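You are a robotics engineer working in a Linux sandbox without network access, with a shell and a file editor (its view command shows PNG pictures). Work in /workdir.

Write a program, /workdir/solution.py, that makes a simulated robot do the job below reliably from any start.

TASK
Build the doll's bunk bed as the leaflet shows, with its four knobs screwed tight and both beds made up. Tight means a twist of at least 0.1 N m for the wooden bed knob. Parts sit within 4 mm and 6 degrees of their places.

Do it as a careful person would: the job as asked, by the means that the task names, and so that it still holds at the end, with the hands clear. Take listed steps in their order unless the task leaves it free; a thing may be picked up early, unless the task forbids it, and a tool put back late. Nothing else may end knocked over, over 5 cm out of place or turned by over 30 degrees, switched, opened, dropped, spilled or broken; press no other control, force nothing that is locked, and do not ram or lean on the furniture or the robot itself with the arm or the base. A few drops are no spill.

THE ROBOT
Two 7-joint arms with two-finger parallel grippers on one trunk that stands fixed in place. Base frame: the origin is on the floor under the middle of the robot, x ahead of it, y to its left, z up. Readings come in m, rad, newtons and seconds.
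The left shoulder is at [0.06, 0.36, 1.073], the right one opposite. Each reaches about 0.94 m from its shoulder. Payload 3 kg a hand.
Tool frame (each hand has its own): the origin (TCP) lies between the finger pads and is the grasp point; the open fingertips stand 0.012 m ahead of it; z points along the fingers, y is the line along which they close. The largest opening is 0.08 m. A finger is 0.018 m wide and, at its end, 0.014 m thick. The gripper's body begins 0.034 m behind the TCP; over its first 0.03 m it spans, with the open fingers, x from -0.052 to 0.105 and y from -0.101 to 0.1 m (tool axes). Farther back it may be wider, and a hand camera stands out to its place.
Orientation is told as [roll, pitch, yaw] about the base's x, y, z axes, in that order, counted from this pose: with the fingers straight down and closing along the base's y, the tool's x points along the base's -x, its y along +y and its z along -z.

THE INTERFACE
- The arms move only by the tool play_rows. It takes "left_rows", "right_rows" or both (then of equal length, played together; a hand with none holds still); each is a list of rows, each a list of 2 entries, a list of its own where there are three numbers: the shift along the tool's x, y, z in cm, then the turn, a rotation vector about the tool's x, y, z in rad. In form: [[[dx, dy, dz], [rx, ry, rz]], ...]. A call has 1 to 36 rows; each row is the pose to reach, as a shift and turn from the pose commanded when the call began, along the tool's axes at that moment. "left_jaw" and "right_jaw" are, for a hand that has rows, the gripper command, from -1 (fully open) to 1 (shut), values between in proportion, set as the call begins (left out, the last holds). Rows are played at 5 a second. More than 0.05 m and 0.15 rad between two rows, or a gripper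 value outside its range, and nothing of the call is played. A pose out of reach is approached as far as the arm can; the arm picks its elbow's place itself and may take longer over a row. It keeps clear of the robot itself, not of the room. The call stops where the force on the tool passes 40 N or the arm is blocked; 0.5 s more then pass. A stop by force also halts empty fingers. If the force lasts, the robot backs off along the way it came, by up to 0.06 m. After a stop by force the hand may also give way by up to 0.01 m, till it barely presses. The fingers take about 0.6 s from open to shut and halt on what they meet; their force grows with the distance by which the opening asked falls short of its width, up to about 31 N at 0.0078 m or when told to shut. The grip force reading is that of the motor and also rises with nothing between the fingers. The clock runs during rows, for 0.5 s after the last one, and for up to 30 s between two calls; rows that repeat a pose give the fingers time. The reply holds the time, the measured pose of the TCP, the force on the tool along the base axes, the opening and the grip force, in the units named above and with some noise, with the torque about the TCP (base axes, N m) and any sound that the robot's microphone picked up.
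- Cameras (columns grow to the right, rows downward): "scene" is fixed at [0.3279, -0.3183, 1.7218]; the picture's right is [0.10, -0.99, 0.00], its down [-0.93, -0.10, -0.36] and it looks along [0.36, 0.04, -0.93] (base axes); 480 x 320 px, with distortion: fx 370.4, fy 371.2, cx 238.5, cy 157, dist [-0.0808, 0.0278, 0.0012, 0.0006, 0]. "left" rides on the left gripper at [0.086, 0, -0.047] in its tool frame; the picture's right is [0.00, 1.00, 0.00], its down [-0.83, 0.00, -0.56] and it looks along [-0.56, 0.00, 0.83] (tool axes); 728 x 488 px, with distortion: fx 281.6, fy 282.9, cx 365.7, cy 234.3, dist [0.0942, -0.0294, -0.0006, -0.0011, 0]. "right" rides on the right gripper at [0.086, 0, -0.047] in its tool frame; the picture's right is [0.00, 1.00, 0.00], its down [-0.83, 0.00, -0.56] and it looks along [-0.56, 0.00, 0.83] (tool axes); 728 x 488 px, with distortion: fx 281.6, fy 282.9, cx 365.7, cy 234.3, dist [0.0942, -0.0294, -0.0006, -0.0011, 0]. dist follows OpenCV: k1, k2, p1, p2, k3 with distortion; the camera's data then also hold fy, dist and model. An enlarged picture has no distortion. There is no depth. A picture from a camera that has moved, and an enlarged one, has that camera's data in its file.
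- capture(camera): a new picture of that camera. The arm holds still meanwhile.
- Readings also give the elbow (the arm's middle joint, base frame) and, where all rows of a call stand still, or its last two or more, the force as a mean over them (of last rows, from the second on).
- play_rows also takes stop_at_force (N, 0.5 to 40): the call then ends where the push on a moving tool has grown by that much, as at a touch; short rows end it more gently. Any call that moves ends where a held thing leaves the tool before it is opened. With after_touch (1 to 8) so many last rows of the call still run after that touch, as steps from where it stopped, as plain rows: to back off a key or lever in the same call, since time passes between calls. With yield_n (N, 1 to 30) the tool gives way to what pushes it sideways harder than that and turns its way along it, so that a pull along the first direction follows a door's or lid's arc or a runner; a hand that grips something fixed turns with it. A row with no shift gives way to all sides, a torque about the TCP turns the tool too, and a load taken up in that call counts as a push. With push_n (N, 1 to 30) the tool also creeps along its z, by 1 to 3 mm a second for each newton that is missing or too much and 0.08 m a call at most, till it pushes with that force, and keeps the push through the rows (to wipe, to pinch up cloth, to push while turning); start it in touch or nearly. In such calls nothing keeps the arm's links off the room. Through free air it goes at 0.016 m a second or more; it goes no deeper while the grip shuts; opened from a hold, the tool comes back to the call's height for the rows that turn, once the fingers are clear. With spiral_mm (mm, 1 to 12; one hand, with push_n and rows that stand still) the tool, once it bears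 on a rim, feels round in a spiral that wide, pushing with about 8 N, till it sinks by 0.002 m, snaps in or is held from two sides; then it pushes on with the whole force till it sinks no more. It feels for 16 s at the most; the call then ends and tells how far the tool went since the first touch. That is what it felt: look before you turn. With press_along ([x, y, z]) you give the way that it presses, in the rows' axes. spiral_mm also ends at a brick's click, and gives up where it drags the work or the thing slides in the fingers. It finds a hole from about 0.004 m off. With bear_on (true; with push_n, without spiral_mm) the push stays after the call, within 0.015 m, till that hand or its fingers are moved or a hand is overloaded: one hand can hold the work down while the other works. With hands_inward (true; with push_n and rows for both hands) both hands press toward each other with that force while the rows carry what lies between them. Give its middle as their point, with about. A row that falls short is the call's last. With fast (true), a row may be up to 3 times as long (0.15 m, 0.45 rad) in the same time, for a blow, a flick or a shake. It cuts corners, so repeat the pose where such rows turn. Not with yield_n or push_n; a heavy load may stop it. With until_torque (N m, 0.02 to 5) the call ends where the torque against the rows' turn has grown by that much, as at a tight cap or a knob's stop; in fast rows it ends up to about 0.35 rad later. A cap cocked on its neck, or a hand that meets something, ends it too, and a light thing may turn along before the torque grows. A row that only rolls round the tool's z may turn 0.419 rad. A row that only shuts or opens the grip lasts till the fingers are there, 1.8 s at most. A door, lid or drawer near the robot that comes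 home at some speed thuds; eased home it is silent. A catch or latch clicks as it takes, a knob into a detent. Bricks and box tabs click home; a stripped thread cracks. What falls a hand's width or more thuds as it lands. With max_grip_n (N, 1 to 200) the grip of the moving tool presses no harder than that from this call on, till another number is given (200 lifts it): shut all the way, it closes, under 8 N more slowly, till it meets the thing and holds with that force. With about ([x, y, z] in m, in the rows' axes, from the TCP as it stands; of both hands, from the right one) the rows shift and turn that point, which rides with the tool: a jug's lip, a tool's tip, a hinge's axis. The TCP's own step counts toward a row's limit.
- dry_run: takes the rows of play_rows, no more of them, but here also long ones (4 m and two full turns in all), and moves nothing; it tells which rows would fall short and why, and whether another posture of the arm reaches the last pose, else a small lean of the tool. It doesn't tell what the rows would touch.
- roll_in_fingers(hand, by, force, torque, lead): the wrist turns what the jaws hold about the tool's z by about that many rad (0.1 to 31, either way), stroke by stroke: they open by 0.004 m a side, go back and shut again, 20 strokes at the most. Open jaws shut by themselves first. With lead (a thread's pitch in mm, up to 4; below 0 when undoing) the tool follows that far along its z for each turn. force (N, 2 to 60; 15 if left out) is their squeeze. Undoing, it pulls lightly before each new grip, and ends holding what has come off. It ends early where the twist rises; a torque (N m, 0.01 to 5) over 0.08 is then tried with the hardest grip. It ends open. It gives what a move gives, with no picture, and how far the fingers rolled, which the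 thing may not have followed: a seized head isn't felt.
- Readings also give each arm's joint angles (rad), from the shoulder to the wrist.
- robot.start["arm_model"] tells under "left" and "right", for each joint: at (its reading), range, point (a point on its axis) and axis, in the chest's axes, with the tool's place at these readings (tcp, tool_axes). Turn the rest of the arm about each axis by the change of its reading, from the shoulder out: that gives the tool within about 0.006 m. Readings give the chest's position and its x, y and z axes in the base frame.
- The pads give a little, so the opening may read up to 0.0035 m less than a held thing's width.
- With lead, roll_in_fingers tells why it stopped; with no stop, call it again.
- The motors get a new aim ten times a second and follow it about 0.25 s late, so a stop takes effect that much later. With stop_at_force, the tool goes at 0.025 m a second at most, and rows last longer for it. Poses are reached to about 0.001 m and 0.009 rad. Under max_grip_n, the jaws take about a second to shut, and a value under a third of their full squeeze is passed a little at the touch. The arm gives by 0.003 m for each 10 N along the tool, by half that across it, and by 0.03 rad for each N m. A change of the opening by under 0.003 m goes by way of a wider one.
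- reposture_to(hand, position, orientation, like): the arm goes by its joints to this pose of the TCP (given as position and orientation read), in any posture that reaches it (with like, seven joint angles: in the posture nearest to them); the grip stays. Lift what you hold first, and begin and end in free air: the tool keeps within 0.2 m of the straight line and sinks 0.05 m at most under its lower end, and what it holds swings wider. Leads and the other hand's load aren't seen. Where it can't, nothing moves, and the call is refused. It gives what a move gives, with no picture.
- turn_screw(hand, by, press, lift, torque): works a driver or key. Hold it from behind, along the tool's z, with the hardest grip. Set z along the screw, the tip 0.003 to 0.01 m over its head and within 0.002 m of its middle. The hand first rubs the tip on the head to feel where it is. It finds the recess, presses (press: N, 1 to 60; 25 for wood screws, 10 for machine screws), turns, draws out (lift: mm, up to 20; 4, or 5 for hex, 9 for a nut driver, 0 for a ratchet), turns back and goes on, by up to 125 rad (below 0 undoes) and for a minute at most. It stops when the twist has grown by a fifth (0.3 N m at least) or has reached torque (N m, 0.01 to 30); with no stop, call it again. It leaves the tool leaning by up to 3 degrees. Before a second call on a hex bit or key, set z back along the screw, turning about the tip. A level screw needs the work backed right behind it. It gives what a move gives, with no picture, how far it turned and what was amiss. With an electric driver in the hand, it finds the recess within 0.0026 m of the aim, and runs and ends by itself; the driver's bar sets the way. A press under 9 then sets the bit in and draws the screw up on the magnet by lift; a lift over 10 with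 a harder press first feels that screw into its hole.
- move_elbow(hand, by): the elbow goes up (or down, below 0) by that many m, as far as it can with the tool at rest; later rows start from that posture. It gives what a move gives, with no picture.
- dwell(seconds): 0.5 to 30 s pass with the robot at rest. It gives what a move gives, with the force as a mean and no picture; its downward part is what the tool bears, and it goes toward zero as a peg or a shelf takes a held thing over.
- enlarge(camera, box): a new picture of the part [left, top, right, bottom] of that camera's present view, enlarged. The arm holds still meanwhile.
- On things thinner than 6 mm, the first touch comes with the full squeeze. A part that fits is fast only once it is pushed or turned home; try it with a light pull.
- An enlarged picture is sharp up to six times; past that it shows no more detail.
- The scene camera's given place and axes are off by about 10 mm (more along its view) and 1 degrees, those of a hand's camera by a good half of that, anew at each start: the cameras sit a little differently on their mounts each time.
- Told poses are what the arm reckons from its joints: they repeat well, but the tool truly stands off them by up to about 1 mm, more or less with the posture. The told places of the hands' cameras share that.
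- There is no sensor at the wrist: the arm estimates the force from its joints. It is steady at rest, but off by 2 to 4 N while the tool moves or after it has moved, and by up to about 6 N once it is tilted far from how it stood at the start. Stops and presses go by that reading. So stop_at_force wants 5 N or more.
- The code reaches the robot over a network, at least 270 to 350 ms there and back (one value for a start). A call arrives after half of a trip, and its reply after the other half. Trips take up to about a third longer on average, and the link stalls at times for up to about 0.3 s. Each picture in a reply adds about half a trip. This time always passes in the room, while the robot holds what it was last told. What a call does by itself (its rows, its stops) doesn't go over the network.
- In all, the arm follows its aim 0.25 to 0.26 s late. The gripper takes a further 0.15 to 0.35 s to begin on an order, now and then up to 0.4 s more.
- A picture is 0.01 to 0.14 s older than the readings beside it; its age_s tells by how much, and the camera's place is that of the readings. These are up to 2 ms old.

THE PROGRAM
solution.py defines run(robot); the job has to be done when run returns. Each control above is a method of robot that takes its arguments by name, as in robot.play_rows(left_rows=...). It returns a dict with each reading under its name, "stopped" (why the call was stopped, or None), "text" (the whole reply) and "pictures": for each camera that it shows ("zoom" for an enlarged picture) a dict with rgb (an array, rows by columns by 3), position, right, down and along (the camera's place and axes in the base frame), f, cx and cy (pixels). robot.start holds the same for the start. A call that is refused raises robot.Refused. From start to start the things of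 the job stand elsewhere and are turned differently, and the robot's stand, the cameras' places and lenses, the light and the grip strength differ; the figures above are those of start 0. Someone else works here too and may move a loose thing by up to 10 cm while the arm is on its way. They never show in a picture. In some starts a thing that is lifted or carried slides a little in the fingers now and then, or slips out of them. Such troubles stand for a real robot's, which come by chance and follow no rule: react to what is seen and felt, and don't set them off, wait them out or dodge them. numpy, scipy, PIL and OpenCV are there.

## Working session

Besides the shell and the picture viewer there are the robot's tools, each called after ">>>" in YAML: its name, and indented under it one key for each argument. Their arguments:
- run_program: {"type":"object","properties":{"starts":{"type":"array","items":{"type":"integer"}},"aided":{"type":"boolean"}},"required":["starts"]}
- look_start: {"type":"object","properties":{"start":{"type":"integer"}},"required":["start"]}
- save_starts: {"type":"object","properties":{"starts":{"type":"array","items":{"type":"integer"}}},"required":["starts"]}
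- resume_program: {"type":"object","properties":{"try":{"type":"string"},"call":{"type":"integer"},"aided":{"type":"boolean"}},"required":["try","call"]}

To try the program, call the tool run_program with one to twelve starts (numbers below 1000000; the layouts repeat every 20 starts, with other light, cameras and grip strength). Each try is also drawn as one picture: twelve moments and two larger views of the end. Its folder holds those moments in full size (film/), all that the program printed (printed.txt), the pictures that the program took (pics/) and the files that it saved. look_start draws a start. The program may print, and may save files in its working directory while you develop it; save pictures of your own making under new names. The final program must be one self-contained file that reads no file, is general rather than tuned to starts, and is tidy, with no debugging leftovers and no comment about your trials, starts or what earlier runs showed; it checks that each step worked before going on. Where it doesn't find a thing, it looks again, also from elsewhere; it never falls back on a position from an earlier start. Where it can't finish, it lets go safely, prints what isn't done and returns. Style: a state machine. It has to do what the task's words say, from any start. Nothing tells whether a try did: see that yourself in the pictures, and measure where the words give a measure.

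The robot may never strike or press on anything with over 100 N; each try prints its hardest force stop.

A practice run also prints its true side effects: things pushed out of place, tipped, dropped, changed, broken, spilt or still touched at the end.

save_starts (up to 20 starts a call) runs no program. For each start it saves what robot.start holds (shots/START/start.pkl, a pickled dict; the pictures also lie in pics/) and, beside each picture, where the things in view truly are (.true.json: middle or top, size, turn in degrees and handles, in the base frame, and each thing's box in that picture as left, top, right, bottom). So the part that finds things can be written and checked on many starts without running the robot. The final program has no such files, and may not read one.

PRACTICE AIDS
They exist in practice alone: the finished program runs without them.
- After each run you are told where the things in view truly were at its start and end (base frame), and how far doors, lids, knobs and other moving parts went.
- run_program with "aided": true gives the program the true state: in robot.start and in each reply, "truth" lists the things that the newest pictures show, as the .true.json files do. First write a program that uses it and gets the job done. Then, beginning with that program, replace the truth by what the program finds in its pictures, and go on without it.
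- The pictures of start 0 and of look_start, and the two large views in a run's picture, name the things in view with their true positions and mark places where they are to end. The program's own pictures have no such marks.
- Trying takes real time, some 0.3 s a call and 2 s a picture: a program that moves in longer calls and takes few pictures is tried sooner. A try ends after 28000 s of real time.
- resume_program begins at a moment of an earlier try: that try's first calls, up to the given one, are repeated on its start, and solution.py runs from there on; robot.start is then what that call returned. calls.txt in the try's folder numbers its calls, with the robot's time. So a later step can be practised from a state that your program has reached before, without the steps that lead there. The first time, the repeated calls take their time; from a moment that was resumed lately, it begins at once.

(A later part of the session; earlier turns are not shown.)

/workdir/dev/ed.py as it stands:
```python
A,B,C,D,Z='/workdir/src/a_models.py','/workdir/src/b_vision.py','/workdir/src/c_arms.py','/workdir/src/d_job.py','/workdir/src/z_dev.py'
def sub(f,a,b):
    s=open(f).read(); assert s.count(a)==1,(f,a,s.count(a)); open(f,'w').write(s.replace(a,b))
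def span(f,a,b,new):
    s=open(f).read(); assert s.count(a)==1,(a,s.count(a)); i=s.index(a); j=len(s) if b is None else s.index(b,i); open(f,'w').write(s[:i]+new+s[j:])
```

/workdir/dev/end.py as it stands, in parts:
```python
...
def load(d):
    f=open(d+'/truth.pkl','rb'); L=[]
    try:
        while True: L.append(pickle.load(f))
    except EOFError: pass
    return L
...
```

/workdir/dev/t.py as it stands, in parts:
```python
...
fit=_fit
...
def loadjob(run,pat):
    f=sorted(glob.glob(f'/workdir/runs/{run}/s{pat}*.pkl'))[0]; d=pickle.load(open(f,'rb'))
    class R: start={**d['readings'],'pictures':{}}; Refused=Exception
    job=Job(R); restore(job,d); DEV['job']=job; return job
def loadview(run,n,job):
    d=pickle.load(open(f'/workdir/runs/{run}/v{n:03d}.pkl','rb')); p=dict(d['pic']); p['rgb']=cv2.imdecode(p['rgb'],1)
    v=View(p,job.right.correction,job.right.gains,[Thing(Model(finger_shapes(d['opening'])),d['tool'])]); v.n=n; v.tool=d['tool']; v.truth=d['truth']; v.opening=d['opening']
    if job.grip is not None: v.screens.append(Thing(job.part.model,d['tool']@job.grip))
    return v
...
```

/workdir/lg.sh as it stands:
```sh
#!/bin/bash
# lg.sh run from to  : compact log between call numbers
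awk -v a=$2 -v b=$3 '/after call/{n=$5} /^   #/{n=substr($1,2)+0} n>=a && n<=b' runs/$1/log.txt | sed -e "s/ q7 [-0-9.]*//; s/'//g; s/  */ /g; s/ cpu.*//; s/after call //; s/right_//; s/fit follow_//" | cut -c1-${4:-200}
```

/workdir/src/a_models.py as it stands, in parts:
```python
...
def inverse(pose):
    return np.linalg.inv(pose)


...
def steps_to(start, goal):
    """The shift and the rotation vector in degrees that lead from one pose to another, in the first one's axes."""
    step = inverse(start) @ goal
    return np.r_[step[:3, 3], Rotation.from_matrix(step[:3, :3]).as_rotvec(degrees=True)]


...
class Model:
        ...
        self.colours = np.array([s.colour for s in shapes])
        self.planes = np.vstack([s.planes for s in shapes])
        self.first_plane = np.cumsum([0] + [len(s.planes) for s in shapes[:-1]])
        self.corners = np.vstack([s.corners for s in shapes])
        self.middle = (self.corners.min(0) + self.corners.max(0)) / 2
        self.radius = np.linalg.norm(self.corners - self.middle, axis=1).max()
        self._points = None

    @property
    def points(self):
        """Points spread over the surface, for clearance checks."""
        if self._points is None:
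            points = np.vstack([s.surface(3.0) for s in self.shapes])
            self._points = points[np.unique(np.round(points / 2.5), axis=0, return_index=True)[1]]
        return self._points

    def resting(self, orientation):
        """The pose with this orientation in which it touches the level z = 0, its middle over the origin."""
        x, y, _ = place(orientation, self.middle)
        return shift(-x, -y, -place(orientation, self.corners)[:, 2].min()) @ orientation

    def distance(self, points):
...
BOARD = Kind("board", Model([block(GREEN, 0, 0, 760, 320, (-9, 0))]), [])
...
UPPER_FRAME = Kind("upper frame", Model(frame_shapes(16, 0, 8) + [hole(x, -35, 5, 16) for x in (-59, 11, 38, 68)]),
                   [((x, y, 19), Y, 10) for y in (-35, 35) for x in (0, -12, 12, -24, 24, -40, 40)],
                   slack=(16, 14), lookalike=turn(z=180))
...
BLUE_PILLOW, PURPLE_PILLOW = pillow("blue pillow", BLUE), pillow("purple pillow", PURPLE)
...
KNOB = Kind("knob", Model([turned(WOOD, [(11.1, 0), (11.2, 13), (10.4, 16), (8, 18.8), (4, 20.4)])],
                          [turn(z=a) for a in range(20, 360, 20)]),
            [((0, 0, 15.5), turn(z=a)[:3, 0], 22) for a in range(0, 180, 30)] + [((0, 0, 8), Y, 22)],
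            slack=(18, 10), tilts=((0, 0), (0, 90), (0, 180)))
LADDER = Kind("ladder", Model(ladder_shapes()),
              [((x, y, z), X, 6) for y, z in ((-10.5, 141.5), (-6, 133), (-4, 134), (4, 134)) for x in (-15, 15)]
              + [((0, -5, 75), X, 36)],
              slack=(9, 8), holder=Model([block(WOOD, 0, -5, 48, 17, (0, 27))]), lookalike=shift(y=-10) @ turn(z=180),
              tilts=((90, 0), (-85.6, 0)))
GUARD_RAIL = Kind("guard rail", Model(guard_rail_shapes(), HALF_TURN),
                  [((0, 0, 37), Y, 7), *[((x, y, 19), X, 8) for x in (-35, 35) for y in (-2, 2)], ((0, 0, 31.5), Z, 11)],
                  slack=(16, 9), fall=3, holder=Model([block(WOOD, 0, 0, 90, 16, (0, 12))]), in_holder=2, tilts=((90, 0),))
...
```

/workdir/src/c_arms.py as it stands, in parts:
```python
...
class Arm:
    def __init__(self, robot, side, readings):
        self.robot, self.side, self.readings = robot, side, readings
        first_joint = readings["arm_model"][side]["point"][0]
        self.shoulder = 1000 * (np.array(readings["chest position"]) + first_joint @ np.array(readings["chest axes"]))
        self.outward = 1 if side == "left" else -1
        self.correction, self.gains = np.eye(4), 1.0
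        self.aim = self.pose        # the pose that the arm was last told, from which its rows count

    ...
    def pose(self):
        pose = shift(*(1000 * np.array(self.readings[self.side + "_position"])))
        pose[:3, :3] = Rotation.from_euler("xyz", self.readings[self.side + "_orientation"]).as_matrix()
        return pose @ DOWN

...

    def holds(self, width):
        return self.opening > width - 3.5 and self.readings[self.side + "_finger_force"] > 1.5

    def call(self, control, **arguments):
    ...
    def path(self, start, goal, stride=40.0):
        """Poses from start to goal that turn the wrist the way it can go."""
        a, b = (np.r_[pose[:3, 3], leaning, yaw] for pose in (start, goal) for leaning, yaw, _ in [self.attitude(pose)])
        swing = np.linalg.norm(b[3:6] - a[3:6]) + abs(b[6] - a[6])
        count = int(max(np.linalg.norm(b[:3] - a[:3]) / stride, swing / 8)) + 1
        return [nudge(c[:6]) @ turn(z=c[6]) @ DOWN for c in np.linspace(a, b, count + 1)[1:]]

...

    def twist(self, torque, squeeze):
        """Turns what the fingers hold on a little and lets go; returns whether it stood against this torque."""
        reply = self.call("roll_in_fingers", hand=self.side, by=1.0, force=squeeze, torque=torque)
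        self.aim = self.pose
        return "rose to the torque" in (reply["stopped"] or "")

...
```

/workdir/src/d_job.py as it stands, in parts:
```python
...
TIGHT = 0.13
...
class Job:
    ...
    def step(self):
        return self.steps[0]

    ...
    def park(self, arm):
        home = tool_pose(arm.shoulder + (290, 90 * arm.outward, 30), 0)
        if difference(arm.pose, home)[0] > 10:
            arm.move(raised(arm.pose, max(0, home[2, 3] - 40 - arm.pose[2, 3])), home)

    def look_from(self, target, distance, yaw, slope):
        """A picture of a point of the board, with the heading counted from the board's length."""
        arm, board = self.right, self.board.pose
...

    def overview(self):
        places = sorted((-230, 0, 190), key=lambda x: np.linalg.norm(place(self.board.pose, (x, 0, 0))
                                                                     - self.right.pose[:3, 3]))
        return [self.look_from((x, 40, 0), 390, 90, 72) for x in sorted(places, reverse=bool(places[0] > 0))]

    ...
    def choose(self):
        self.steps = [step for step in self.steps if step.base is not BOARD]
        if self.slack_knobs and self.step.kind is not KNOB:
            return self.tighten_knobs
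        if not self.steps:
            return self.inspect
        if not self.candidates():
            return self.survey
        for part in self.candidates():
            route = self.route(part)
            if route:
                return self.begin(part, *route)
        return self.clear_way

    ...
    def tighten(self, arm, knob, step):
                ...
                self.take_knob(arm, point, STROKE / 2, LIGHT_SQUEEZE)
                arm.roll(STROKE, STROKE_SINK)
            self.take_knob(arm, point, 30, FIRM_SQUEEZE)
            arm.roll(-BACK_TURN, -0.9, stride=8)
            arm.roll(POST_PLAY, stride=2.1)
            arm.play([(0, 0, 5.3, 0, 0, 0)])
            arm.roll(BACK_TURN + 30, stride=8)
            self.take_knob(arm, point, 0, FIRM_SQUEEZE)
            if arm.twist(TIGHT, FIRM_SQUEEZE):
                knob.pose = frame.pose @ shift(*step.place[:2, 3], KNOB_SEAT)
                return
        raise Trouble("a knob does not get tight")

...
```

```bash
cd /workdir && grep -H "calibrate \[" runs/02[0-3]_*/log.txt | sed -e 's/  */ /g; s/runs.//; s/.log.txt://' | cut -c1-150; ./lg.sh 023_start62 0 39 170 | grep -v "^ #" | head -70
```

```text
020_start40 calibrate [ 0.9 -5.1 -15.2 -0.5 -0.2 -0.5] [-1. 29.7 -1.5 0. 0. 0.1] 0.13
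020_start41 calibrate [ 1.1 -2.2 4.1 0.2 -0.1 -0.5] [ 1.1 29.7 -0.5 0. 0. -0.1] 0.13
020_start42 calibrate [-0.8 -2.5 1.2 -0.2 0. -0.4] [ 0.5 30.5 -0.9 0. 0. 0. ] 0.14
020_start43 calibrate [-3. -3.4 2.5 0. -0. -0. ] [ 0.7 29.6 -0.8 0. 0. 0.1] 0.15
020_start44 calibrate [ 1.3 -5.2 -0.5 -0.3 0. -0.3] [-0.9 29.5 -1.3 0. 0. 0.1] 0.12
020_start45 calibrate [-3.6 -0.4 0. -0.2 0.2 0.1] [ 0.8 29.3 0.9 0. 0. 0. ] 0.12
020_start46 calibrate [-2.4 0.3 -2.3 0.4 0.2 0.3] [-0.2 30.5 -0.7 0. 0. 0. ] 0.13
020_start47 calibrate [ 5.6 0.7 2.7 0.4 -0.4 0.1] [-0.4 29.8 -0.2 0. 0. -0.1] 0.14
020_start48 calibrate [-4.2 3.7 -8.1 -0.5 0.7 -0. ] [ 0.7 30.1 -0.2 0. 0. 0.1] 0.15
020_start49 calibrate [-1.2 -3.2 1.4 0.4 -0.5 -0.1] [-0.5 30.5 -0.9 0. 0. 0. ] 0.12
020_start50 calibrate [-2.6 -4.9 -6.2 0. -0.4 0.4] [-0.5 29.2 -0.8 0. 0. 0.1] 0.18
020_start51 calibrate [-1. 0.8 1. -0. 0.1 -0.4] [ 1. 29.8 -0.3 0. 0. -0.1] 0.14
022_start10 calibrate [-1.6 -5.3 6.8 -0.4 0.2 -0.3] [-1.1 29.7 -0.5 0. 0. 0.2] 0.17
022_start11 calibrate [-0.5 -0.2 -1.4 -0.3 -0. 0.2] [-0.4 29.9 0. 0. 0. 0. ] 0.13
022_start12 calibrate [-5.4 1.8 6.6 -0.5 -0.5 0.1] [ 0.6 30.9 -0.2 0. 0. -0. ] 0.13
022_start13 calibrate [-1.2 -5.8 -0. 0.1 -0.1 0. ] [ 1.6 29.8 -0.6 0. 0. -0. ] 0.16
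022_start14 calibrate [-3.5 -4.8 0.4 -0.5 0.4 -0.1] [-1.3 29.5 -0.8 0. 0. 0.1] 0.15
022_start15 calibrate [ 6.3 2.1 1.8 -0.3 0.3 -0.4] [ 0.1 30.4 -0.6 0. 0. 0.1] 0.11
022_start18 calibrate [ 5.4 -10.3 -5.4 -0.4 -0.8 0.2] [ 0.4 30.2 -1.1 0. 0. 0. ] 0.13
022_start19 calibrate [-3. 3.3 0.8 -0.4 -0.2 -0.1] [ 0.9 30.8 0.3 0. 0. 0. ] 0.17
022_start6 calibrate [-0.1 -3. 0.5 -0.6 0.1 -0.3] [-1. 29.6 -0.7 0. 0. 0. ] 0.12
022_start8 calibrate [-3.8 3.3 -7.3 -1.2 -0.1 -0.1] [-0.2 29. 0.8 0. 0. 0. ] 0.14
022_start9 calibrate [ 0.9 2.3 2.5 -0.2 -0.2 0.8] [ 0.7 29.7 0.4 0. 0. 0. ] 0.16
023_start52 calibrate [-3.1 7.7 10.4 -0.3 0.3 0. ] [-0. 29.9 -1.5 0. 0. 0.1] 0.18
023_start53 calibrate [-5.9 -0.7 -3. 0.1 -0.1 -0.1] [-0.5 30.9 -0.2 0. 0. 0. ] 0.11
023_start54 calibrate [ 4.8 1.1 -1. -0.1 -0.4 0.2] [ 1. 30.2 0.1 0. 0. 0. ] 0.14
023_start55 calibrate [-1.1 -2.1 -0.4 -0.1 -0.4 -0.5] [-0.2 29.5 -0.3 0. 0. -0. ] 0.13
023_start56 calibrate [-1.9 -6.2 -4.3 -0. -0.3 -0.3] [ 0.8 28.9 -2.2 0. 0. -0. ] 0.16
023_start57 calibrate [-1. 4.2 -2.8 -0.2 -0.4 0.4] [ 0.2 30.4 0.6 0. 0. -0. ] 0.13
023_start58 calibrate [-0.2 -2.9 3.4 0.2 -0. 0.5] [ 0.5 30.5 -0. 0. 0. 0.1] 0.14
023_start59 calibrate [-1.4 -6.1 -2.5 -0.2 -0.3 0.6] [ 0.3 29.2 -1.1 0. 0. 0. ] 0.16
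023_start60 calibrate [ 0.5 -3.4 -3.2 -0.8 0.1 0.2] [-0.3 30.2 -0.2 0. 0. 0. ] 0.14
023_start61 calibrate [-4.9 -5.2 7.8 0. 0.5 -0.1] [-0.8 29.4 -0.7 0. 0. 0.1] 0.15
023_start62 calibrate [ -0.7 1.4 -11.1 0.1 0.1 -0.3] [-1. 29.7 -0.9 0. 0. 0. ] 0.13
023_start63 calibrate [-2.2 -1.2 4.7 0.1 -0.1 -0.4] [-0.1 29.2 -0.1 0. 0. -0. ] 0.14
SCENARIO [0, 7, 13] [np.float64(0.5827546151793047), np.float64(0.0), np.float64(0.10643207065299198)]
== find_board 0 step mattress/15
== calibrate_camera 1 step mattress/15
 fit calibrate_camera board v[3, 5, 7] sup 0.87 [ -1.5 3.1 -11.9 0. 0. -0.2] moved [-19.5 -18.4 22.1 0. 0. -0.2]
 fit calibrate_camera board v[3, 5, 7] sup 0.87 [ -1.5 3.2 -11.9 0. 0. -0.2] moved [ 0. 0. 0. 0. 0. -0.]
 match lower frame 0.7 0.91 [ -1.1 33.1 -11.3 0. 0. -0.3]
 match lower frame 0.61 0.96 [ 0.1 31.5 -13. -0.1 -0.1 -0.4]
 match lower frame 0.63 0.93 [ -1.3 32.9 -12.4 -0.3 0.2 -0.3]
 match lower frame 0.53 0.92 [ -2.5 34.5 -13.3 0.2 0.7 -0.2]
 match lower frame 0.63 0.98 [ -5.5 31.9 -11.2 -0.4 0.5 -0.2]
 match lower frame 0.67 0.96 [ -1.6 31.6 -12.2 -0.6 0.2 -0.3]
 match lower frame 0.67 0.98 [ 4.5 30.7 -10.8 -0. -0. -0.4]
 calibrate [ -0.7 1.4 -11.1 0.1 0.1 -0.3] [-1. 29.7 -0.9 0. 0. 0. ] 0.13
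 fit calibrate_camera board v[3, 5, 7] sup 0.91 [-1.1 -0.3 -0.9 0. 0. 0.1] moved [ 0.3 -3.5 0. 0. 0. 0.3]
 bed lower frame v[3, 5, 7] sup 0.94 [-0.9 29.7 -0.6 0. 0. 0.1] moved [0.1 0. 0.3 0. 0. 0. ]
 match upper frame 0.64 0.89 [ 259.5 95.4 -0.9 -0. -0. -179.9]
 lying upper frame [ 259.5 95.4 -0.9 -0. -0. -179.9]
 part upper frame v[3, 5, 7] sup 0.89 [ 259.4 95.4 -0.9 -0. -0. -179.9] moved [ 0. 0. 0. 0. 0. -0.]
 part upper frame v[3, 5, 7] sup 0.92 [259.4 95.4 -0.9 0. 0. 0.1] moved [-0. 0. 0. 0. 0. -0.]
 match mattress 0.82 0.99 [ 224.4 -110.3 -0.9 0. 0. 0. ]
 lying mattress [ 224.4 -110.3 -0.9 0. 0. 0. ]
 part mattress v[3, 5, 7] sup 0.99 [ 224.4 -110.3 -0.9 0. 0. 0. ] moved [-0. 0. 0. 0. 0. -0.]
 match mattress 0.79 0.99 [224.4 -14.8 -0.9 0. 0. 0.2]
 lying mattress [224.4 -14.8 -0.9 0. 0. 0.2]
 part mattress v[3, 5, 7] sup 0.99 [224.4 -14.8 -0.9 0. 0. 0.1] moved [ 0. -0. 0. 0. 0. -0.]
 match blue pillow 0.75 0.88 [350.8 -14.8 -0.9 0. 0. 179.1]
 match blue pillow 0.55 0.71 [335.9 -15.3 13.1 -0. 90. 0. ]
 match blue pillow 0.24 0.37 [340. -26.2 21.1 56.1 86.6 86.6]
 lying blue pillow [350.8 -14.8 -0.9 0. 0. 179.1]
 part blue pillow v[3, 5, 7] sup 0.89 [350.8 -14.8 -0.9 0. 0. 179.9] moved [ 0. -0. 0. 0. 0. 0.8]
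 match purple pillow 0.75 0.91 [ 351. -109.9 -0.9 0. 0. 178.8]
 lying purple pillow [ 351. -109.9 -0.9 0. 0. 178.8]
 part purple pillow v[3, 5, 7] sup 0.90 [ 351. -109.9 -0.9 0. 0. 179.3] moved [0. 0. 0. 0. 0. 0.5]
 match composite 0.66 0.89 [-176. -81.3 -0.9 -0. -0. -179.9]
 part guard rail v[3, 5, 7] sup 0.89 [-176. -81.3 1.1 -0. -0. -179.9] moved [-0. 0. 0. 0. 0. 0.]
 match composite 0.68 0.92 [-221.2 114.5 -0.9 0. 0. -2.6]
 part post v[3, 5, 7] sup 0.92 [-221.3 114.5 1.1 0. 0. -3. ] moved [-0. 0. 0. 0. 0. -0.4]
 match composite 0.66 0.92 [-282. 114.7 -0.9 0. 0. -0.7]
 part post v[3, 5, 7] sup 0.92 [-282. 114.7 1.1 0. 0. -0.8] moved [ 0. 0. 0. 0. 0. -0.1]
 match composite 0.66 0.94 [-161.2 114.3 -0.9 0. 0. -0.5]
 part post v[3, 5, 7] sup 0.94 [-161.2 114.3 1.1 0. 0. -0.7] moved [ 0. -0. 0. 0. 0. -0.2]
 match composite 0.59 0.89 [-341.3 114. -0.9 0. 0. 10.9]
 part post v[3, 5, 7] sup 0.90 [-341.3 114. 1.1 0. 0. 8.9] moved [-0. 0. 0. 0. 0. -2.]
 match composite 0.57 0.96 [-311.4 -86.4 -0.9 0. 0. -0.1]
 part ladder v[3, 5, 7] sup 0.96 [-311.4 -86.4 -0.9 0. 0. -0.1] moved [-0. -0. 0. 0. 0. 0.]
 match knob 0.86 0.92 [-161.7 44.3 -0.9 0. 0. 13.7]
 lying knob [-161.7 44.3 -0.9 0. 0. 13.7]
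 part knob v[3, 5, 7] sup 0.90 [-161.7 44.3 -0.9 0. 0. 13.8] moved [ 0. -0. 0. 0. 0. 0.]
 match knob 0.83 0.92 [-221.8 44.3 -0.9 0. 0. -0.2]
 lying knob [-221.8 44.3 -0.9 0. 0. -0.2]
 part knob v[3, 5, 7] sup 0.92 [-221.8 44.2 -0.9 0. 0. -0.3] moved [ 0. -0. 0. 0. 0. -0.1]
 match knob 0.8 0.9 [-282. 44.6 -0.9 0. 0. 0.3]
 lying knob [-282. 44.6 -0.9 0. 0. 0.3]
 part knob v[3, 5, 7] sup 0.90 [-282. 44.6 -0.9 0. 0. 0.3] moved [-0. -0. 0. 0. 0. 0.1]
 match knob 0.8 0.92 [-342.3 44.5 -0.9 0. 0. -0.2]
 lying knob [-342.3 44.5 -0.9 0. 0. -0.2]
 part knob v[3, 5, 7] sup 0.92 [-342.3 44.5 -0.9 0. 0. -0.2] moved [-0. -0. 0. 0. 0. -0.1]
 bed lower frame v[3, 5, 7] sup 0.94 [-0.9 29.7 -0.6 0. 0. 0.1] moved [ 0. 0. 0.3 0. 0. -0. ]
== choose 16 step mattress/15
== approach 16 step mattress/15
 part mattress v[19] sup 0.93 [225.6 -16. -0.9 0. 0. -0.1] moved [ 1.2 -1.2 0. 0. 0. -0.2]
== grasp 19 step mattress/15
== carry 23 step mattress/15
DROP mattress mid 0.58 [112.8 -17. 54.2 -0. -0.3 -0.1]
TROUBLE the mattress slipped out of the fingers
== recover 25 step mattress/15
== survey 27 step mattress/15
 bed lower frame v[29, 31, 33, 35, 37, 39] sup 0.95 [-0.8 30.1 -0.8 0. 0. 0.1] moved [0. 0.4 0.1 0. 0. 0. ]
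 part upper frame v[29, 31, 33, 35, 37, 39] sup 0.92 [259.8 95.7 -0.9 0. 0. 0.1] moved [ 0.4 0.3 0. 0. 0. -0. ]
 part mattress v[29, 31, 33, 35, 37, 39] sup 0.85 [ 224.4 -110.1 -0.9 0. 0. 0.2] moved [0.1 0.2 0. 0. 0. 0.2]
```

```bash
cd /workdir && cat dev/t.py; ./lg.sh 023_start62 0 39 170 | grep "^ #"; grep -n "stop\|leant\|heard" runs/023_start62/log.txt | cut -c1-200 | head
```

```text
import sys,pickle,glob,importlib,os,time
import numpy as np, cv2
os.chdir('/tmp')
for f in sorted(glob.glob('/workdir/src/[a-z]_*.py')): exec(compile(open(f).read(),f,'exec'))
os.chdir('/workdir')
fit=_fit
np.set_printoptions(precision=2,suppress=True,linewidth=200)
ST0=pickle.load(open('/workdir/shots/0/start.pkl','rb'))
def loadjob(run,pat):
    f=sorted(glob.glob(f'/workdir/runs/{run}/s{pat}*.pkl'))[0]; d=pickle.load(open(f,'rb'))
    class R: start={**d['readings'],'pictures':{}}; Refused=Exception
    job=Job(R); restore(job,d); DEV['job']=job; return job
def loadview(run,n,job):
    d=pickle.load(open(f'/workdir/runs/{run}/v{n:03d}.pkl','rb')); p=dict(d['pic']); p['rgb']=cv2.imdecode(p['rgb'],1)
    v=View(p,job.right.correction,job.right.gains,[Thing(Model(finger_shapes(d['opening'])),d['tool'])]); v.n=n; v.tool=d['tool']; v.truth=d['truth']; v.opening=d['opening']
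    if job.grip is not None: v.screens.append(Thing(job.part.model,d['tool']@job.grip))
    return v
def draw(v,scene,things,reach=0.4):
    im=np.ascontiguousarray(v.rgb.clip(0,255).astype(np.uint8))
    scene=scene+[t for t in things if t not in scene]
    o=outline(v,scene,things)
    if len(o[0]):
        off,tr,den=match_edges(v,*o,reach); px=v.project(o[0])[0]
        for p,n,d,t,x in zip(px,o[1],off,tr,den):
            c=(0,255,0) if t>0.2 and abs(d)<1.5 else (255,0,0) if x else (255,255,0)
            cv2.circle(im,tuple(np.round(p*16).astype(int)),12,c,-1,cv2.LINE_AA,4)
    return im[::-1,::-1,::-1]
def sheet(ims,cols=2,name='m1',size=(728,488)):
    ims=[cv2.resize(np.ascontiguousarray(i),size) for i in ims]
    while len(ims)%cols: ims.append(ims[0]*0)
    cv2.imwrite(f'/workdir/pics/{name}.png',np.vstack([np.hstack(ims[i:i+cols]) for i in range(0,len(ims),cols)]))
 #1 t=3.7 l 11 {} [-684.9 265.6 374.5] wr 28 w 80.0 g 0.2 F [-1.1, 0.3, 0.7] Tz 0.0 
 #2 t=9.8 r 10 {} [-212. 9.9 267.6] wr -34 w 80.0 g 0.1 F [0.5, -0.7, -1.2] Tz -0.09 
 #4 t=13.0 r 8 {} [ 18. 11.1 267.5] wr -12 w 80.0 g 0.1 F [0.3, -0.8, -0.1] Tz -0.07 
 #6 t=15.9 r 7 {} [200.9 3.5 268.8] wr 0 w 80.0 g 0.1 F [0.4, -0.6, -0.4] Tz -0.16 
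 #8 t=21.7 r 12 {} [ 33.8 13.2 177.2] wr 49 w 80.0 g 0.0 F [0.7, 0.2, -0.3] Tz 0.04 
 #11 t=26.3 r 12 {} [ -0.4 36.1 182.5] wr -15 w 80.0 g 0.0 F [0.8, -1.3, -0.7] Tz -0.18 
 #14 t=31.4 r 15 {} [-51.5 24. 174.6] wr -99 w 80.0 g 0.0 F [0.2, -0.1, -0.9] Tz 0.08 
 #17 t=52.6 r 20 {jaw: -0.95} [199.3 -11.4 77.9] wr 76 w 80.0 g 0.1 F [0.5, 0.8, 1.5] Tz -0.07 
 #18 t=54.5 r 5 {jaw: -0.95} [224.2 -14.8 60.8] wr 92 w 80.0 g 0.2 F [0.1, 0.6, 0.0] Tz -0.02 
 #20 t=56.2 r 1 {} [225.6 -16. 50.7] wr 92 w 80.0 g 0.0 F [-0.2, 0.9, 0.2] Tz 0.04 
 #21 t=59.1 r 10 {stop_at_force: 8.0} [226.2 -16.2 18.7] wr 92 w 80.0 g 0.0 F [0.3, -0.1, -0.2] Tz 0.01 
 #22 t=62.0 r 1 {max_grip_n: 10, jaw: 1.0} [225.8 -16.1 18.3] wr 92 w 55.7 g 12.2 F [0.5, -0.2, -0.3] Tz -0.1 
 #23 t=63.7 r 4 {} [225.8 -16.3 48.3] wr 92 w 55.7 g 11.9 F [0.5, 0.8, 0.0] Tz -0.11 
 #24 t=65.7 r 5 {} [112.9 -17. 73.4] wr 86 w 55.7 g 11.8 F [0.0, 0.0, -0.5] Tz 0.04 
 #25 t=67.5 r 5 {jaw: -0.75} [ -1.3 -15.1 68.1] wr 78 w 69.6 g 0.1 F [0.0, -0.6, 0.1] Tz 0.09 
 #26 t=69.0 r 1 {jaw: -0.94} [ -0.9 -14.8 67.4] wr 78 w 77.7 g 0.0 F [0.5, -1.2, 0.1] Tz 0.11 
 #27 t=70.1 r 1 {} [ -0.8 -14.7 67.4] wr 78 w 77.7 g 0.1 F [0.5, -1.1, 0.1] Tz 0.1 
 #28 t=74.6 r 18 {} [-231.4 -11.5 300.5] wr -35 w 77.7 g 0.0 F [-0.2, -1.5, -0.1] Tz -0.17 
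 #30 t=77.7 r 8 {} [ -0.7 -10.6 300.7] wr -13 w 77.7 g 0.1 F [0.3, -1.1, -1.1] Tz -0.09 
 #32 t=80.6 r 7 {} [188.2 -12.2 300.8] wr 1 w 77.7 g 0.0 F [0.0, -1.2, 0.2] Tz -0.12 
 #34 t=86.2 r 20 {} [-24.4 -0.9 200.4] wr -135 w 77.7 g 0.0 F [0.9, 0.5, -0.1] Tz 0.07 
 #36 t=91.5 r 19 {} [ -1.6 -41.1 199.5] wr -11 w 77.7 g 0.0 F [0.0, 0.3, -0.1] Tz -0.09 
 #38 t=96.8 r 19 {} [ 21.6 -2.3 200.1] wr 109 w 77.7 g 0.2 F [-0.3, -0.4, 0.1] Tz -0.09 
73:   #21 t=59.1 r 10 {'stop_at_force': 8.0} [226.2 -16.2  18.7] wr 92 q7 -2.183 w 80.0 g 0.0 F [0.3, -0.1, -0.2] Tz 0.01   
119:   #44 t=128.6 r 12 {'stop_at_force': 8.0} [ 66.3 -76.5  37.4] wr -90 q7 0.499 w 77.7 g 0.0 F [0.3, 0.5, -2.0] Tz 0.16   
128:   #50 t=141.2 r 5 {'stop_at_force': 8.0} [ -54.7 -111.4   84.5] wr -102 q7 1.913 w 55.7 g 8.8 F [0.9, -0.5, 0.7] Tz -0.12   
132:   #52 t=143.3 r 3 {'stop_at_force': 6} [ -54.4 -112.2   77.8] wr -102 q7 1.868 w 55.7 g 7.8 F [1.4, -0.2, 0.8] Tz -0.2   
170:   #71 t=195.4 r 30 {'stop_at_force': 8.0} [ -24.5 -109.2   77.6] wr 83 q7 -2.351 w 77.7 g 0.0 F [0.8, 1.1, -1.6] Tz 0.04   
180:   #77 t=208.4 r 3 {'stop_at_force': 8.0} [ 1.3 31.5 61.9] wr 75 q7 -0.853 w 55.7 g 8.6 F [0.7, -1.2, 1.6] Tz -0.1   
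182:   #78 t=210.4 r 5 {'stop_at_force': 6} [ 2.1 31.9 49.1] wr 76 q7 -0.862 w 55.7 g 9.3 F [1.2, -0.9, 4.8] Tz -0.16   
236:   #105 t=269.4 r 9 {'stop_at_force': 8.0} [352.4 -17.   17.8] wr 99 q7 -1.97 w 63.8 g 0.1 F [0.2, -0.1, 1.7] Tz -0.15   
246:   #110 t=280.8 r 3 {'stop_at_force': 6} [-56.5  31.2  68.9] wr 71 q7 -1.011 w 43.8 g 4.2 F [-0.3, 0.3, 1.6] Tz -0.07  stopped in row 3 (right hand): the force on the tool changed by as much as wa
291:   #138 t=335.6 r 9 {'stop_at_force': 8.0} [-53.   29.6  61.5] wr 73 q7 -1.323 w 63.8 g 0.0 F [1.2, -0.3, 1.1] Tz -0.05   
```

```bash
cd /workdir && cat > /tmp/c1.py <<'E'
exec(open('/workdir/dev/t.py').read())
run='023_start62'
job=loadjob(run,'016_choose')
ref=[job.board]+job.holders+[t for t in job.loose if t.kind in(UPPER_FRAME,LADDER,GUARD_RAIL,PURPLE_PILLOW,KNOB)]
p0=[t.pose for t in ref]
scene=job.scene
for n in (3,5,7,29,31,33,57,59,61,94,96,98,124,126,128):
    v=loadview(run,n,job)
    for t,p in zip(ref,p0): t.pose=p
    for r in (8,3): s=fit([v],scene,ref,(20,20,20,2,2,2),r,v.pose)
    ch=ref[0].pose@inverse(p0[0])
    true=inverse(ch)@v.pose
    d=pickle.load(open(f'/workdir/runs/{run}/v{n:03d}.pkl','rb'))
    print(n,round(s,2),'cam err (cam axes)',steps_to(v.pose,true),'told cam in tool',steps_to(v.tool,v.told)[:3],'f',d['pic']['f'],d['pic'].get('age_s'))
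for f in sorted(glob.glob(f'/workdir/runs/{run}/s*_choose.pkl'))[:7]:
    d=pickle.load(open(f,'rb')); print(f[-16:],d['readings']['right_joint angles'],d['readings']['right_elbow'])
E
python /tmp/c1.py
```

```text
3 0.95 cam err (cam axes) [ 0.61 -0.23  0.1  -0.03 -0.02 -0.01] told cam in tool [ 86.25   0.3  -46.94] f 281.6 0.025
5 0.95 cam err (cam axes) [ 0.83  1.01  0.01  0.16 -0.11 -0.04] told cam in tool [ 86.33   0.16 -47.15] f 281.6 0.025
7 0.95 cam err (cam axes) [ 0.59 -0.01  0.13 -0.01 -0.08 -0.06] told cam in tool [ 86.34   0.28 -47.48] f 281.6 0.03
29 0.94 cam err (cam axes) [ 0.84 -1.11  0.55 -0.11 -0.06 -0.02] told cam in tool [ 86.45   0.11 -47.84] f 281.6 0.02
31 0.96 cam err (cam axes) [ 0.94 -0.06  0.15  0.07 -0.08 -0.02] told cam in tool [ 86.49   0.32 -47.24] f 281.6 0.024
33 0.94 cam err (cam axes) [ 0.14 -0.94  0.54 -0.07 -0.05 -0.06] told cam in tool [ 86.12   0.32 -47.23] f 281.6 0.025
57 0.91 cam err (cam axes) [ 0.52 -1.5   2.05  0.06  0.13  0.02] told cam in tool [ 86.45   0.11 -47.07] f 281.6 0.031
59 0.94 cam err (cam axes) [ 0.52 -0.57  2.62  0.2   0.1   0.03] told cam in tool [ 86.23   0.32 -47.34] f 281.6 0.034
61 0.88 cam err (cam axes) [ 0.42 -1.92  3.43  0.07  0.13 -0.01] told cam in tool [ 86.23   0.04 -47.34] f 281.6 0.042
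94 0.94 cam err (cam axes) [ 0.51 -1.34  3.83  0.09  0.15 -0.02] told cam in tool [ 86.16   0.09 -47.11] f 281.6 0.026
96 0.95 cam err (cam axes) [ 1.33 -0.38  3.16  0.27  0.13 -0.03] told cam in tool [ 86.24   0.13 -47.13] f 281.6 0.02
98 0.94 cam err (cam axes) [ 1.46 -1.23  3.14  0.14  0.11 -0.03] told cam in tool [ 86.64  -0.15 -46.98] f 281.6 0.044
124 0.94 cam err (cam axes) [ 1.59 -1.27  3.02  0.14  0.12 -0.02] told cam in tool [ 86.27  -0.05 -46.98] f 281.6 0.04
126 0.96 cam err (cam axes) [ 1.39  0.02  3.51  0.28  0.11 -0.02] told cam in tool [ 86.49   0.35 -47.47] f 281.6 0.033
128 0.95 cam err (cam axes) [ 0.78 -1.66  3.92  0.05  0.11 -0.01] told cam in tool [ 86.49   0.2  -47.22] f 281.6 0.041
/s016_choose.pkl [0.332, 0.372, -0.007, 2.023, 0.005, 0.757, 0.935] [0.2422, -0.2979, 1.3369]
/s039_choose.pkl [-0.384, 0.387, 0.611, 2.056, -0.452, 0.679, -2.365] [0.2461, -0.3841, 1.3399]
/s067_choose.pkl [2.149, 0.007, -1.984, 2.416, -0.096, 0.599, -2.641] [0.1401, -0.3448, 1.3891]
/s088_choose.pkl [2.105, -1.211, -1.593, 1.874, -1.232, 1.442, -0.672] [0.2819, -0.573, 1.1819]
/s098_choose.pkl [2.48, -1.073, -1.431, 1.946, -0.92, 1.754, 0.524] [0.325, -0.462, 1.2341]
/s101_choose.pkl [2.492, -1.536, -1.958, 1.004, -1.857, 1.063, -1.841] [0.358, -0.4909, 1.053]
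/s134_choose.pkl [2.306, -1.147, -1.667, 1.911, -1.335, 1.307, -1.833] [0.3161, -0.521, 1.1961]
```

```bash
cd /workdir && cat > /tmp/c2.py <<'E'
import sys,glob,pickle,numpy as np
np.set_printoptions(precision=2,suppress=True,linewidth=200)
for run in sorted(glob.glob('runs/02[0-3]_*')):
    Q=[];N=[]
    for f in sorted(glob.glob(run+'/s*.pkl')):
        d=pickle.load(open(f,'rb')); Q.append(d['readings']['right_joint angles']+[d['readings']['right_elbow'][2]]); N.append(f.split('/')[-1])
    if not Q: continue
    Q=np.array(Q); i=np.abs(Q[:,2]).argmax()
    print(run[5:],'q1 %.2f..%.2f q2 %.2f..%.2f q3 %.2f..%.2f elbow min %.2f'%(Q[:,0].min(),Q[:,0].max(),Q[:,1].min(),Q[:,1].max(),Q[:,2].min(),Q[:,2].max(),Q[:,7].min()),N[i],'last',Q[-1,:5])
E
python /tmp/c2.py; python - <<'E'
import pickle
s=pickle.load(open('/workdir/shots/0/start.pkl','rb'))
print(s['arm_model']['right']['range'],s['arm_model']['right']['at'])
E
```

```text
020_start40 q1 -0.38..1.21 q2 -0.08..1.23 q3 -0.73..0.74 elbow min 1.10 s138_align.pkl last [ 0.08  0.24  0.06  1.93 -0.02]
020_start41 q1 -0.44..0.62 q2 0.09..1.25 q3 0.01..0.46 elbow min 1.10 s019_recover.pkl last [ 0.37  0.09  0.26  2.02 -0.07]
020_start42 q1 -0.40..1.40 q2 -0.07..1.28 q3 -0.93..0.71 elbow min 1.09 s233_check.pkl last [ 0.26  0.32  0.02  2.05 -0.03]
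020_start43 q1 -0.37..1.36 q2 -0.08..1.26 q3 -0.81..0.73 elbow min 1.09 s187_grasp.pkl last [ 0.37  0.32 -0.1   2.07 -0.02]
020_start44 q1 -0.38..1.23 q2 -0.08..1.36 q3 -0.81..0.74 elbow min 1.08 s184_check.pkl last [ 0.31  0.32 -0.04  2.06  0.01]
020_start45 q1 -0.39..1.25 q2 -0.08..1.25 q3 -0.79..0.75 elbow min 1.10 s184_check.pkl last [ 0.35  0.29 -0.08  2.1  -0.07]
020_start46 q1 -0.38..1.08 q2 -0.08..1.26 q3 -0.78..0.75 elbow min 1.09 s182_check.pkl last [-0.12  0.34  0.41  2.03 -0.19]
020_start47 q1 -0.39..1.28 q2 -0.09..1.26 q3 -0.79..0.75 elbow min 1.09 s182_check.pkl last [-0.08  0.32  0.35  2.08 -0.17]
020_start48 q1 -0.40..1.07 q2 -0.08..1.27 q3 -0.77..0.76 elbow min 1.09 s198_check.pkl last [ 0.44  0.32 -0.18  2.05  0.07]
020_start49 q1 -0.41..1.26 q2 -0.09..1.27 q3 -0.76..0.77 elbow min 1.09 s128_align.pkl last [-0.06  0.35  0.38  2.05 -0.4 ]
020_start50 q1 -0.36..1.14 q2 -0.08..1.25 q3 -0.83..0.71 elbow min 1.09 s179_check.pkl last [-0.13  0.3   0.41  2.08 -0.27]
020_start51 q1 -0.37..1.30 q2 -0.08..1.26 q3 -0.83..0.72 elbow min 1.09 s184_check.pkl last [ 0.43  0.26 -0.31  1.91  0.09]
021_start47 q1 -0.15..0.77 q2 -0.08..1.20 q3 -0.71..0.13 elbow min 1.11 s215_tighten_knobs.pkl last [ 0.34  0.24 -0.23  1.93  0.05]
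022_start10 q1 -0.16..0.55 q2 0.27..1.23 q3 0.05..0.57 elbow min 1.10 s038_approach.pkl last [-0.1   0.67  0.39  1.42 -0.74]
022_start11 q1 -0.22..0.58 q2 0.26..1.22 q3 0.01..0.50 elbow min 1.11 s050_approach.pkl last [-0.22  0.32  0.5   1.81 -0.27]
022_start12 q1 -0.39..0.75 q2 0.10..1.24 q3 -0.02..0.54 elbow min 1.10 s200_check.pkl last [ 0.44  0.31  0.14  2.16 -0.29]
022_start13 q1 -2.64..0.70 q2 -1.18..1.26 q3 -0.34..2.35 elbow min 1.10 s196_align.pkl last [-1.3  -1.18  0.73  2.65  0.68]
022_start14 q1 -2.62..0.70 q2 -0.91..1.25 q3 -0.21..2.32 elbow min 1.09 s185_seat.pkl last [-2.24 -0.62  2.24  2.13  1.78]
022_start15 q1 -1.26..0.12 q2 0.08..1.34 q3 0.38..2.01 elbow min 1.08 s098_grasp.pkl last [-0.21  0.81  0.46  1.   -0.49]
022_start18 q1 -1.07..0.51 q2 -0.10..1.53 q3 -0.09..1.29 elbow min 1.06 s211_choose.pkl last [-0.98  0.62  1.29  1.9  -0.67]
022_start19 q1 -0.58..0.56 q2 -0.15..1.24 q3 -0.13..1.03 elbow min 1.10 s127_carry.pkl last [-0.07  0.27  0.27  1.87 -0.17]
022_start6 q1 -0.55..0.48 q2 0.11..1.28 q3 0.06..0.78 elbow min 1.09 s158_approach.pkl last [-0.11  0.67  0.4   1.43 -0.76]
022_start8 q1 -0.50..0.30 q2 -0.82..1.29 q3 -0.14..1.15 elbow min 1.09 s207_approach.pkl last [-0.4   0.79  0.82  1.7  -0.68]
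022_start9 q1 -0.63..0.61 q2 0.33..1.08 q3 0.06..0.72 elbow min 1.16 s199_align.pkl last [-0.34  0.64  0.63  1.89 -0.52]
023_start52 q1 -0.48..0.87 q2 -0.08..1.27 q3 -0.72..0.84 elbow min 1.09 s234_align.pkl last [ 0.5   0.28 -0.4   1.9   0.12]
023_start53 q1 -0.58..1.13 q2 -0.09..1.26 q3 -0.71..0.95 elbow min 1.09 s211_align.pkl last [ 0.53  0.3  -0.31  2.2   0.04]
023_start54 q1 -0.96..0.77 q2 -0.09..1.27 q3 -0.81..1.16 elbow min 1.09 s549_check.pkl last [-0.45  0.3   0.62  1.9  -0.21]
023_start55 q1 -0.56..0.81 q2 -0.09..1.25 q3 -0.83..0.92 elbow min 1.09 s184_align.pkl last [-0.04  0.23  0.18  1.93 -0.06]
023_start56 q1 -0.55..1.14 q2 -0.08..1.27 q3 -0.68..0.92 elbow min 1.09 s187_align.pkl last [ 1.14 -0.08 -0.35  2.67 -0.07]
023_start57 q1 -0.98..0.84 q2 -0.09..1.26 q3 -0.41..1.16 elbow min 1.09 s584_check.pkl last [-0.52  0.31  0.7   1.91 -0.25]
023_start58 q1 -0.56..0.82 q2 -0.09..1.26 q3 -0.89..0.93 elbow min 1.09 s184_align.pkl last [ 0.19  0.24 -0.06  1.92  0.01]
023_start59 q1 -0.77..0.40 q2 0.13..1.32 q3 -0.31..1.17 elbow min 1.08 s238_align.pkl last [-0.3   0.75  0.5   1.44 -0.06]
023_start60 q1 -0.58..1.37 q2 -0.09..1.25 q3 -1.21..0.95 elbow min 1.09 s393_check.pkl last [ 0.72 -0.09  0.09  2.68  0.01]
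023_start61 q1 -0.34..0.55 q2 0.33..1.25 q3 0.04..0.48 elbow min 1.10 s030_check.pkl last [-0.29  0.45  0.44  1.81 -0.33]
023_start62 q1 -0.38..2.86 q2 -1.58..1.03 q3 -2.35..0.61 elbow min 1.04 s074_align.pkl last [ 2.85 -1.   -1.79  1.84 -0.92]
023_start63 q1 -0.63..0.78 q2 -0.09..1.29 q3 -0.81..1.00 elbow min 1.09 s175_survey.pkl last [ 0.26  0.22 -0.14  1.95  0.03]
[[-2.86234, 2.86234], [-1.72788, 1.72788], [-2.86234, 2.86234], [0.10472, 3.03687], [-2.86234, 2.86234], [-0.57596, 3.12414], [-3.64774, 2.07694]] [-0.03089, -0.49707, 0.05568, 2.71556, 0.03316, 0.92223, -0.00209]
```

```bash
cd /workdir && cat > /tmp/e2.py <<'E'
import sys; sys.path.insert(0,'dev')
from ed import *
sub(C,"""        self.correction, self.gains = np.eye(4), 1.0
""","""        self.usual_posture = readings[side + "_joint angles"]
        self.correction, self.gains = np.eye(4), 1.0
""")
sub(C,"""    def holds(self, width):""","""    @property
    def twisted(self):
        \"\"\"Whether the upper arm has wound itself far round; so it reaches less far and knows its pose less well.\"\"\"
        return abs(self.readings[self.side + "_joint angles"][2] - self.usual_posture[2]) > 1.35

    def holds(self, width):""")
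sub(C,"""    def twist(self, torque""","""    def untwist(self):
        self.call("reposture_to", hand=self.side, like=self.usual_posture,
                  **{name: self.readings[f"{self.side}_{name}"] for name in ("position", "orientation")})
        self.aim = self.pose

    def test_twist(self, torque""")
sub(D,"arm.twist(TIGHT","arm.test_twist(TIGHT")
sub(D,"""arm.pose[2, 3])), home)
""","""arm.pose[2, 3])), home)
        if arm.twisted:
            arm.untwist()
""")
sub(D,"""    def overview(self):
""","""    def overview(self):
        if self.right.twisted:
            self.park(self.right)
""")
sub(D,"""        self.steps = [step for step in self.steps if step.base is not BOARD]
""","""        self.steps = [step for step in self.steps if step.base is not BOARD]
        if self.right.twisted:
            self.park(self.right)
""")
E
python /tmp/e2.py; grep -n "^==\|TROUBLE\|DROP\|GIVEUP" runs/023_start60/log.txt | awk '{c=$NF; if($1~/==/){ if (c-p>14) print prev, "->", c-p; p=c; prev=$0} else print}' | cut -c1-150; echo;  grep -n "^==\|TROUBLE\|DROP\|GIVEUP" runs/023_start59/log.txt | awk '{c=$NF; if($1~/==/){ if (c-p>14) print prev, "->", c-p; p=c; prev=$0} else print}' | cut -c1-150
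```

```text
4:== calibrate_camera after call 1 step mattress/15 cpu 4 -> 17
315:DROP knob mid 0.0 [218.2  44.4  29.4   0.   -0.   14.1]
317:TROUBLE the knob slipped out of the fingers
351:== choose after call 190 step knob/8 cpu 47 -> 543
408:TROUBLE the fingers missed the knob
523:== choose after call 313 step knob/7 cpu 616 -> 48

4:== calibrate_camera after call 1 step mattress/15 cpu 4 -> 18
82:DROP mattress mid 0.16 [ 225.2  -16.    54.5    0.    -0.2 -179.9]
84:TROUBLE the mattress slipped out of the fingers
118:TROUBLE the mattress is not where it was
151:== choose after call 55 step mattress/15 cpu 36 -> 31
160:TROUBLE the right hand did not arrive: stopped in row 3 (right hand): the held thing left the tool; the commanded pose is now the measured one
164:== survey after call 63 step mattress/15 cpu 67 -> 22
197:== choose after call 75 step mattress/15 cpu 89 -> 30
208:TROUBLE the fingers missed the mattress
301:TROUBLE no mattress is to be seen
212:== survey after call 85 step mattress/15 cpu 120 -> 64
303:GIVEUP mattress
332:TROUBLE the blue pillow does not sit right
336:== survey after call 125 step blue pillow/14 cpu 186 -> 22
370:TROUBLE there is no way to take the blue pillow
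374:== survey after call 139 step blue pillow/14 cpu 212 -> 16
404:TROUBLE there is no way to take the blue pillow
406:GIVEUP blue pillow
733:TROUBLE no knob is to be seen
669:== survey after call 296 step knob/5 cpu 266 -> 63
796:TROUBLE no knob is to be seen
737:== survey after call 317 step knob/5 cpu 329 -> 58
864:TROUBLE no knob is to be seen
800:== survey after call 338 step knob/5 cpu 387 -> 63
866:GIVEUP knob
```

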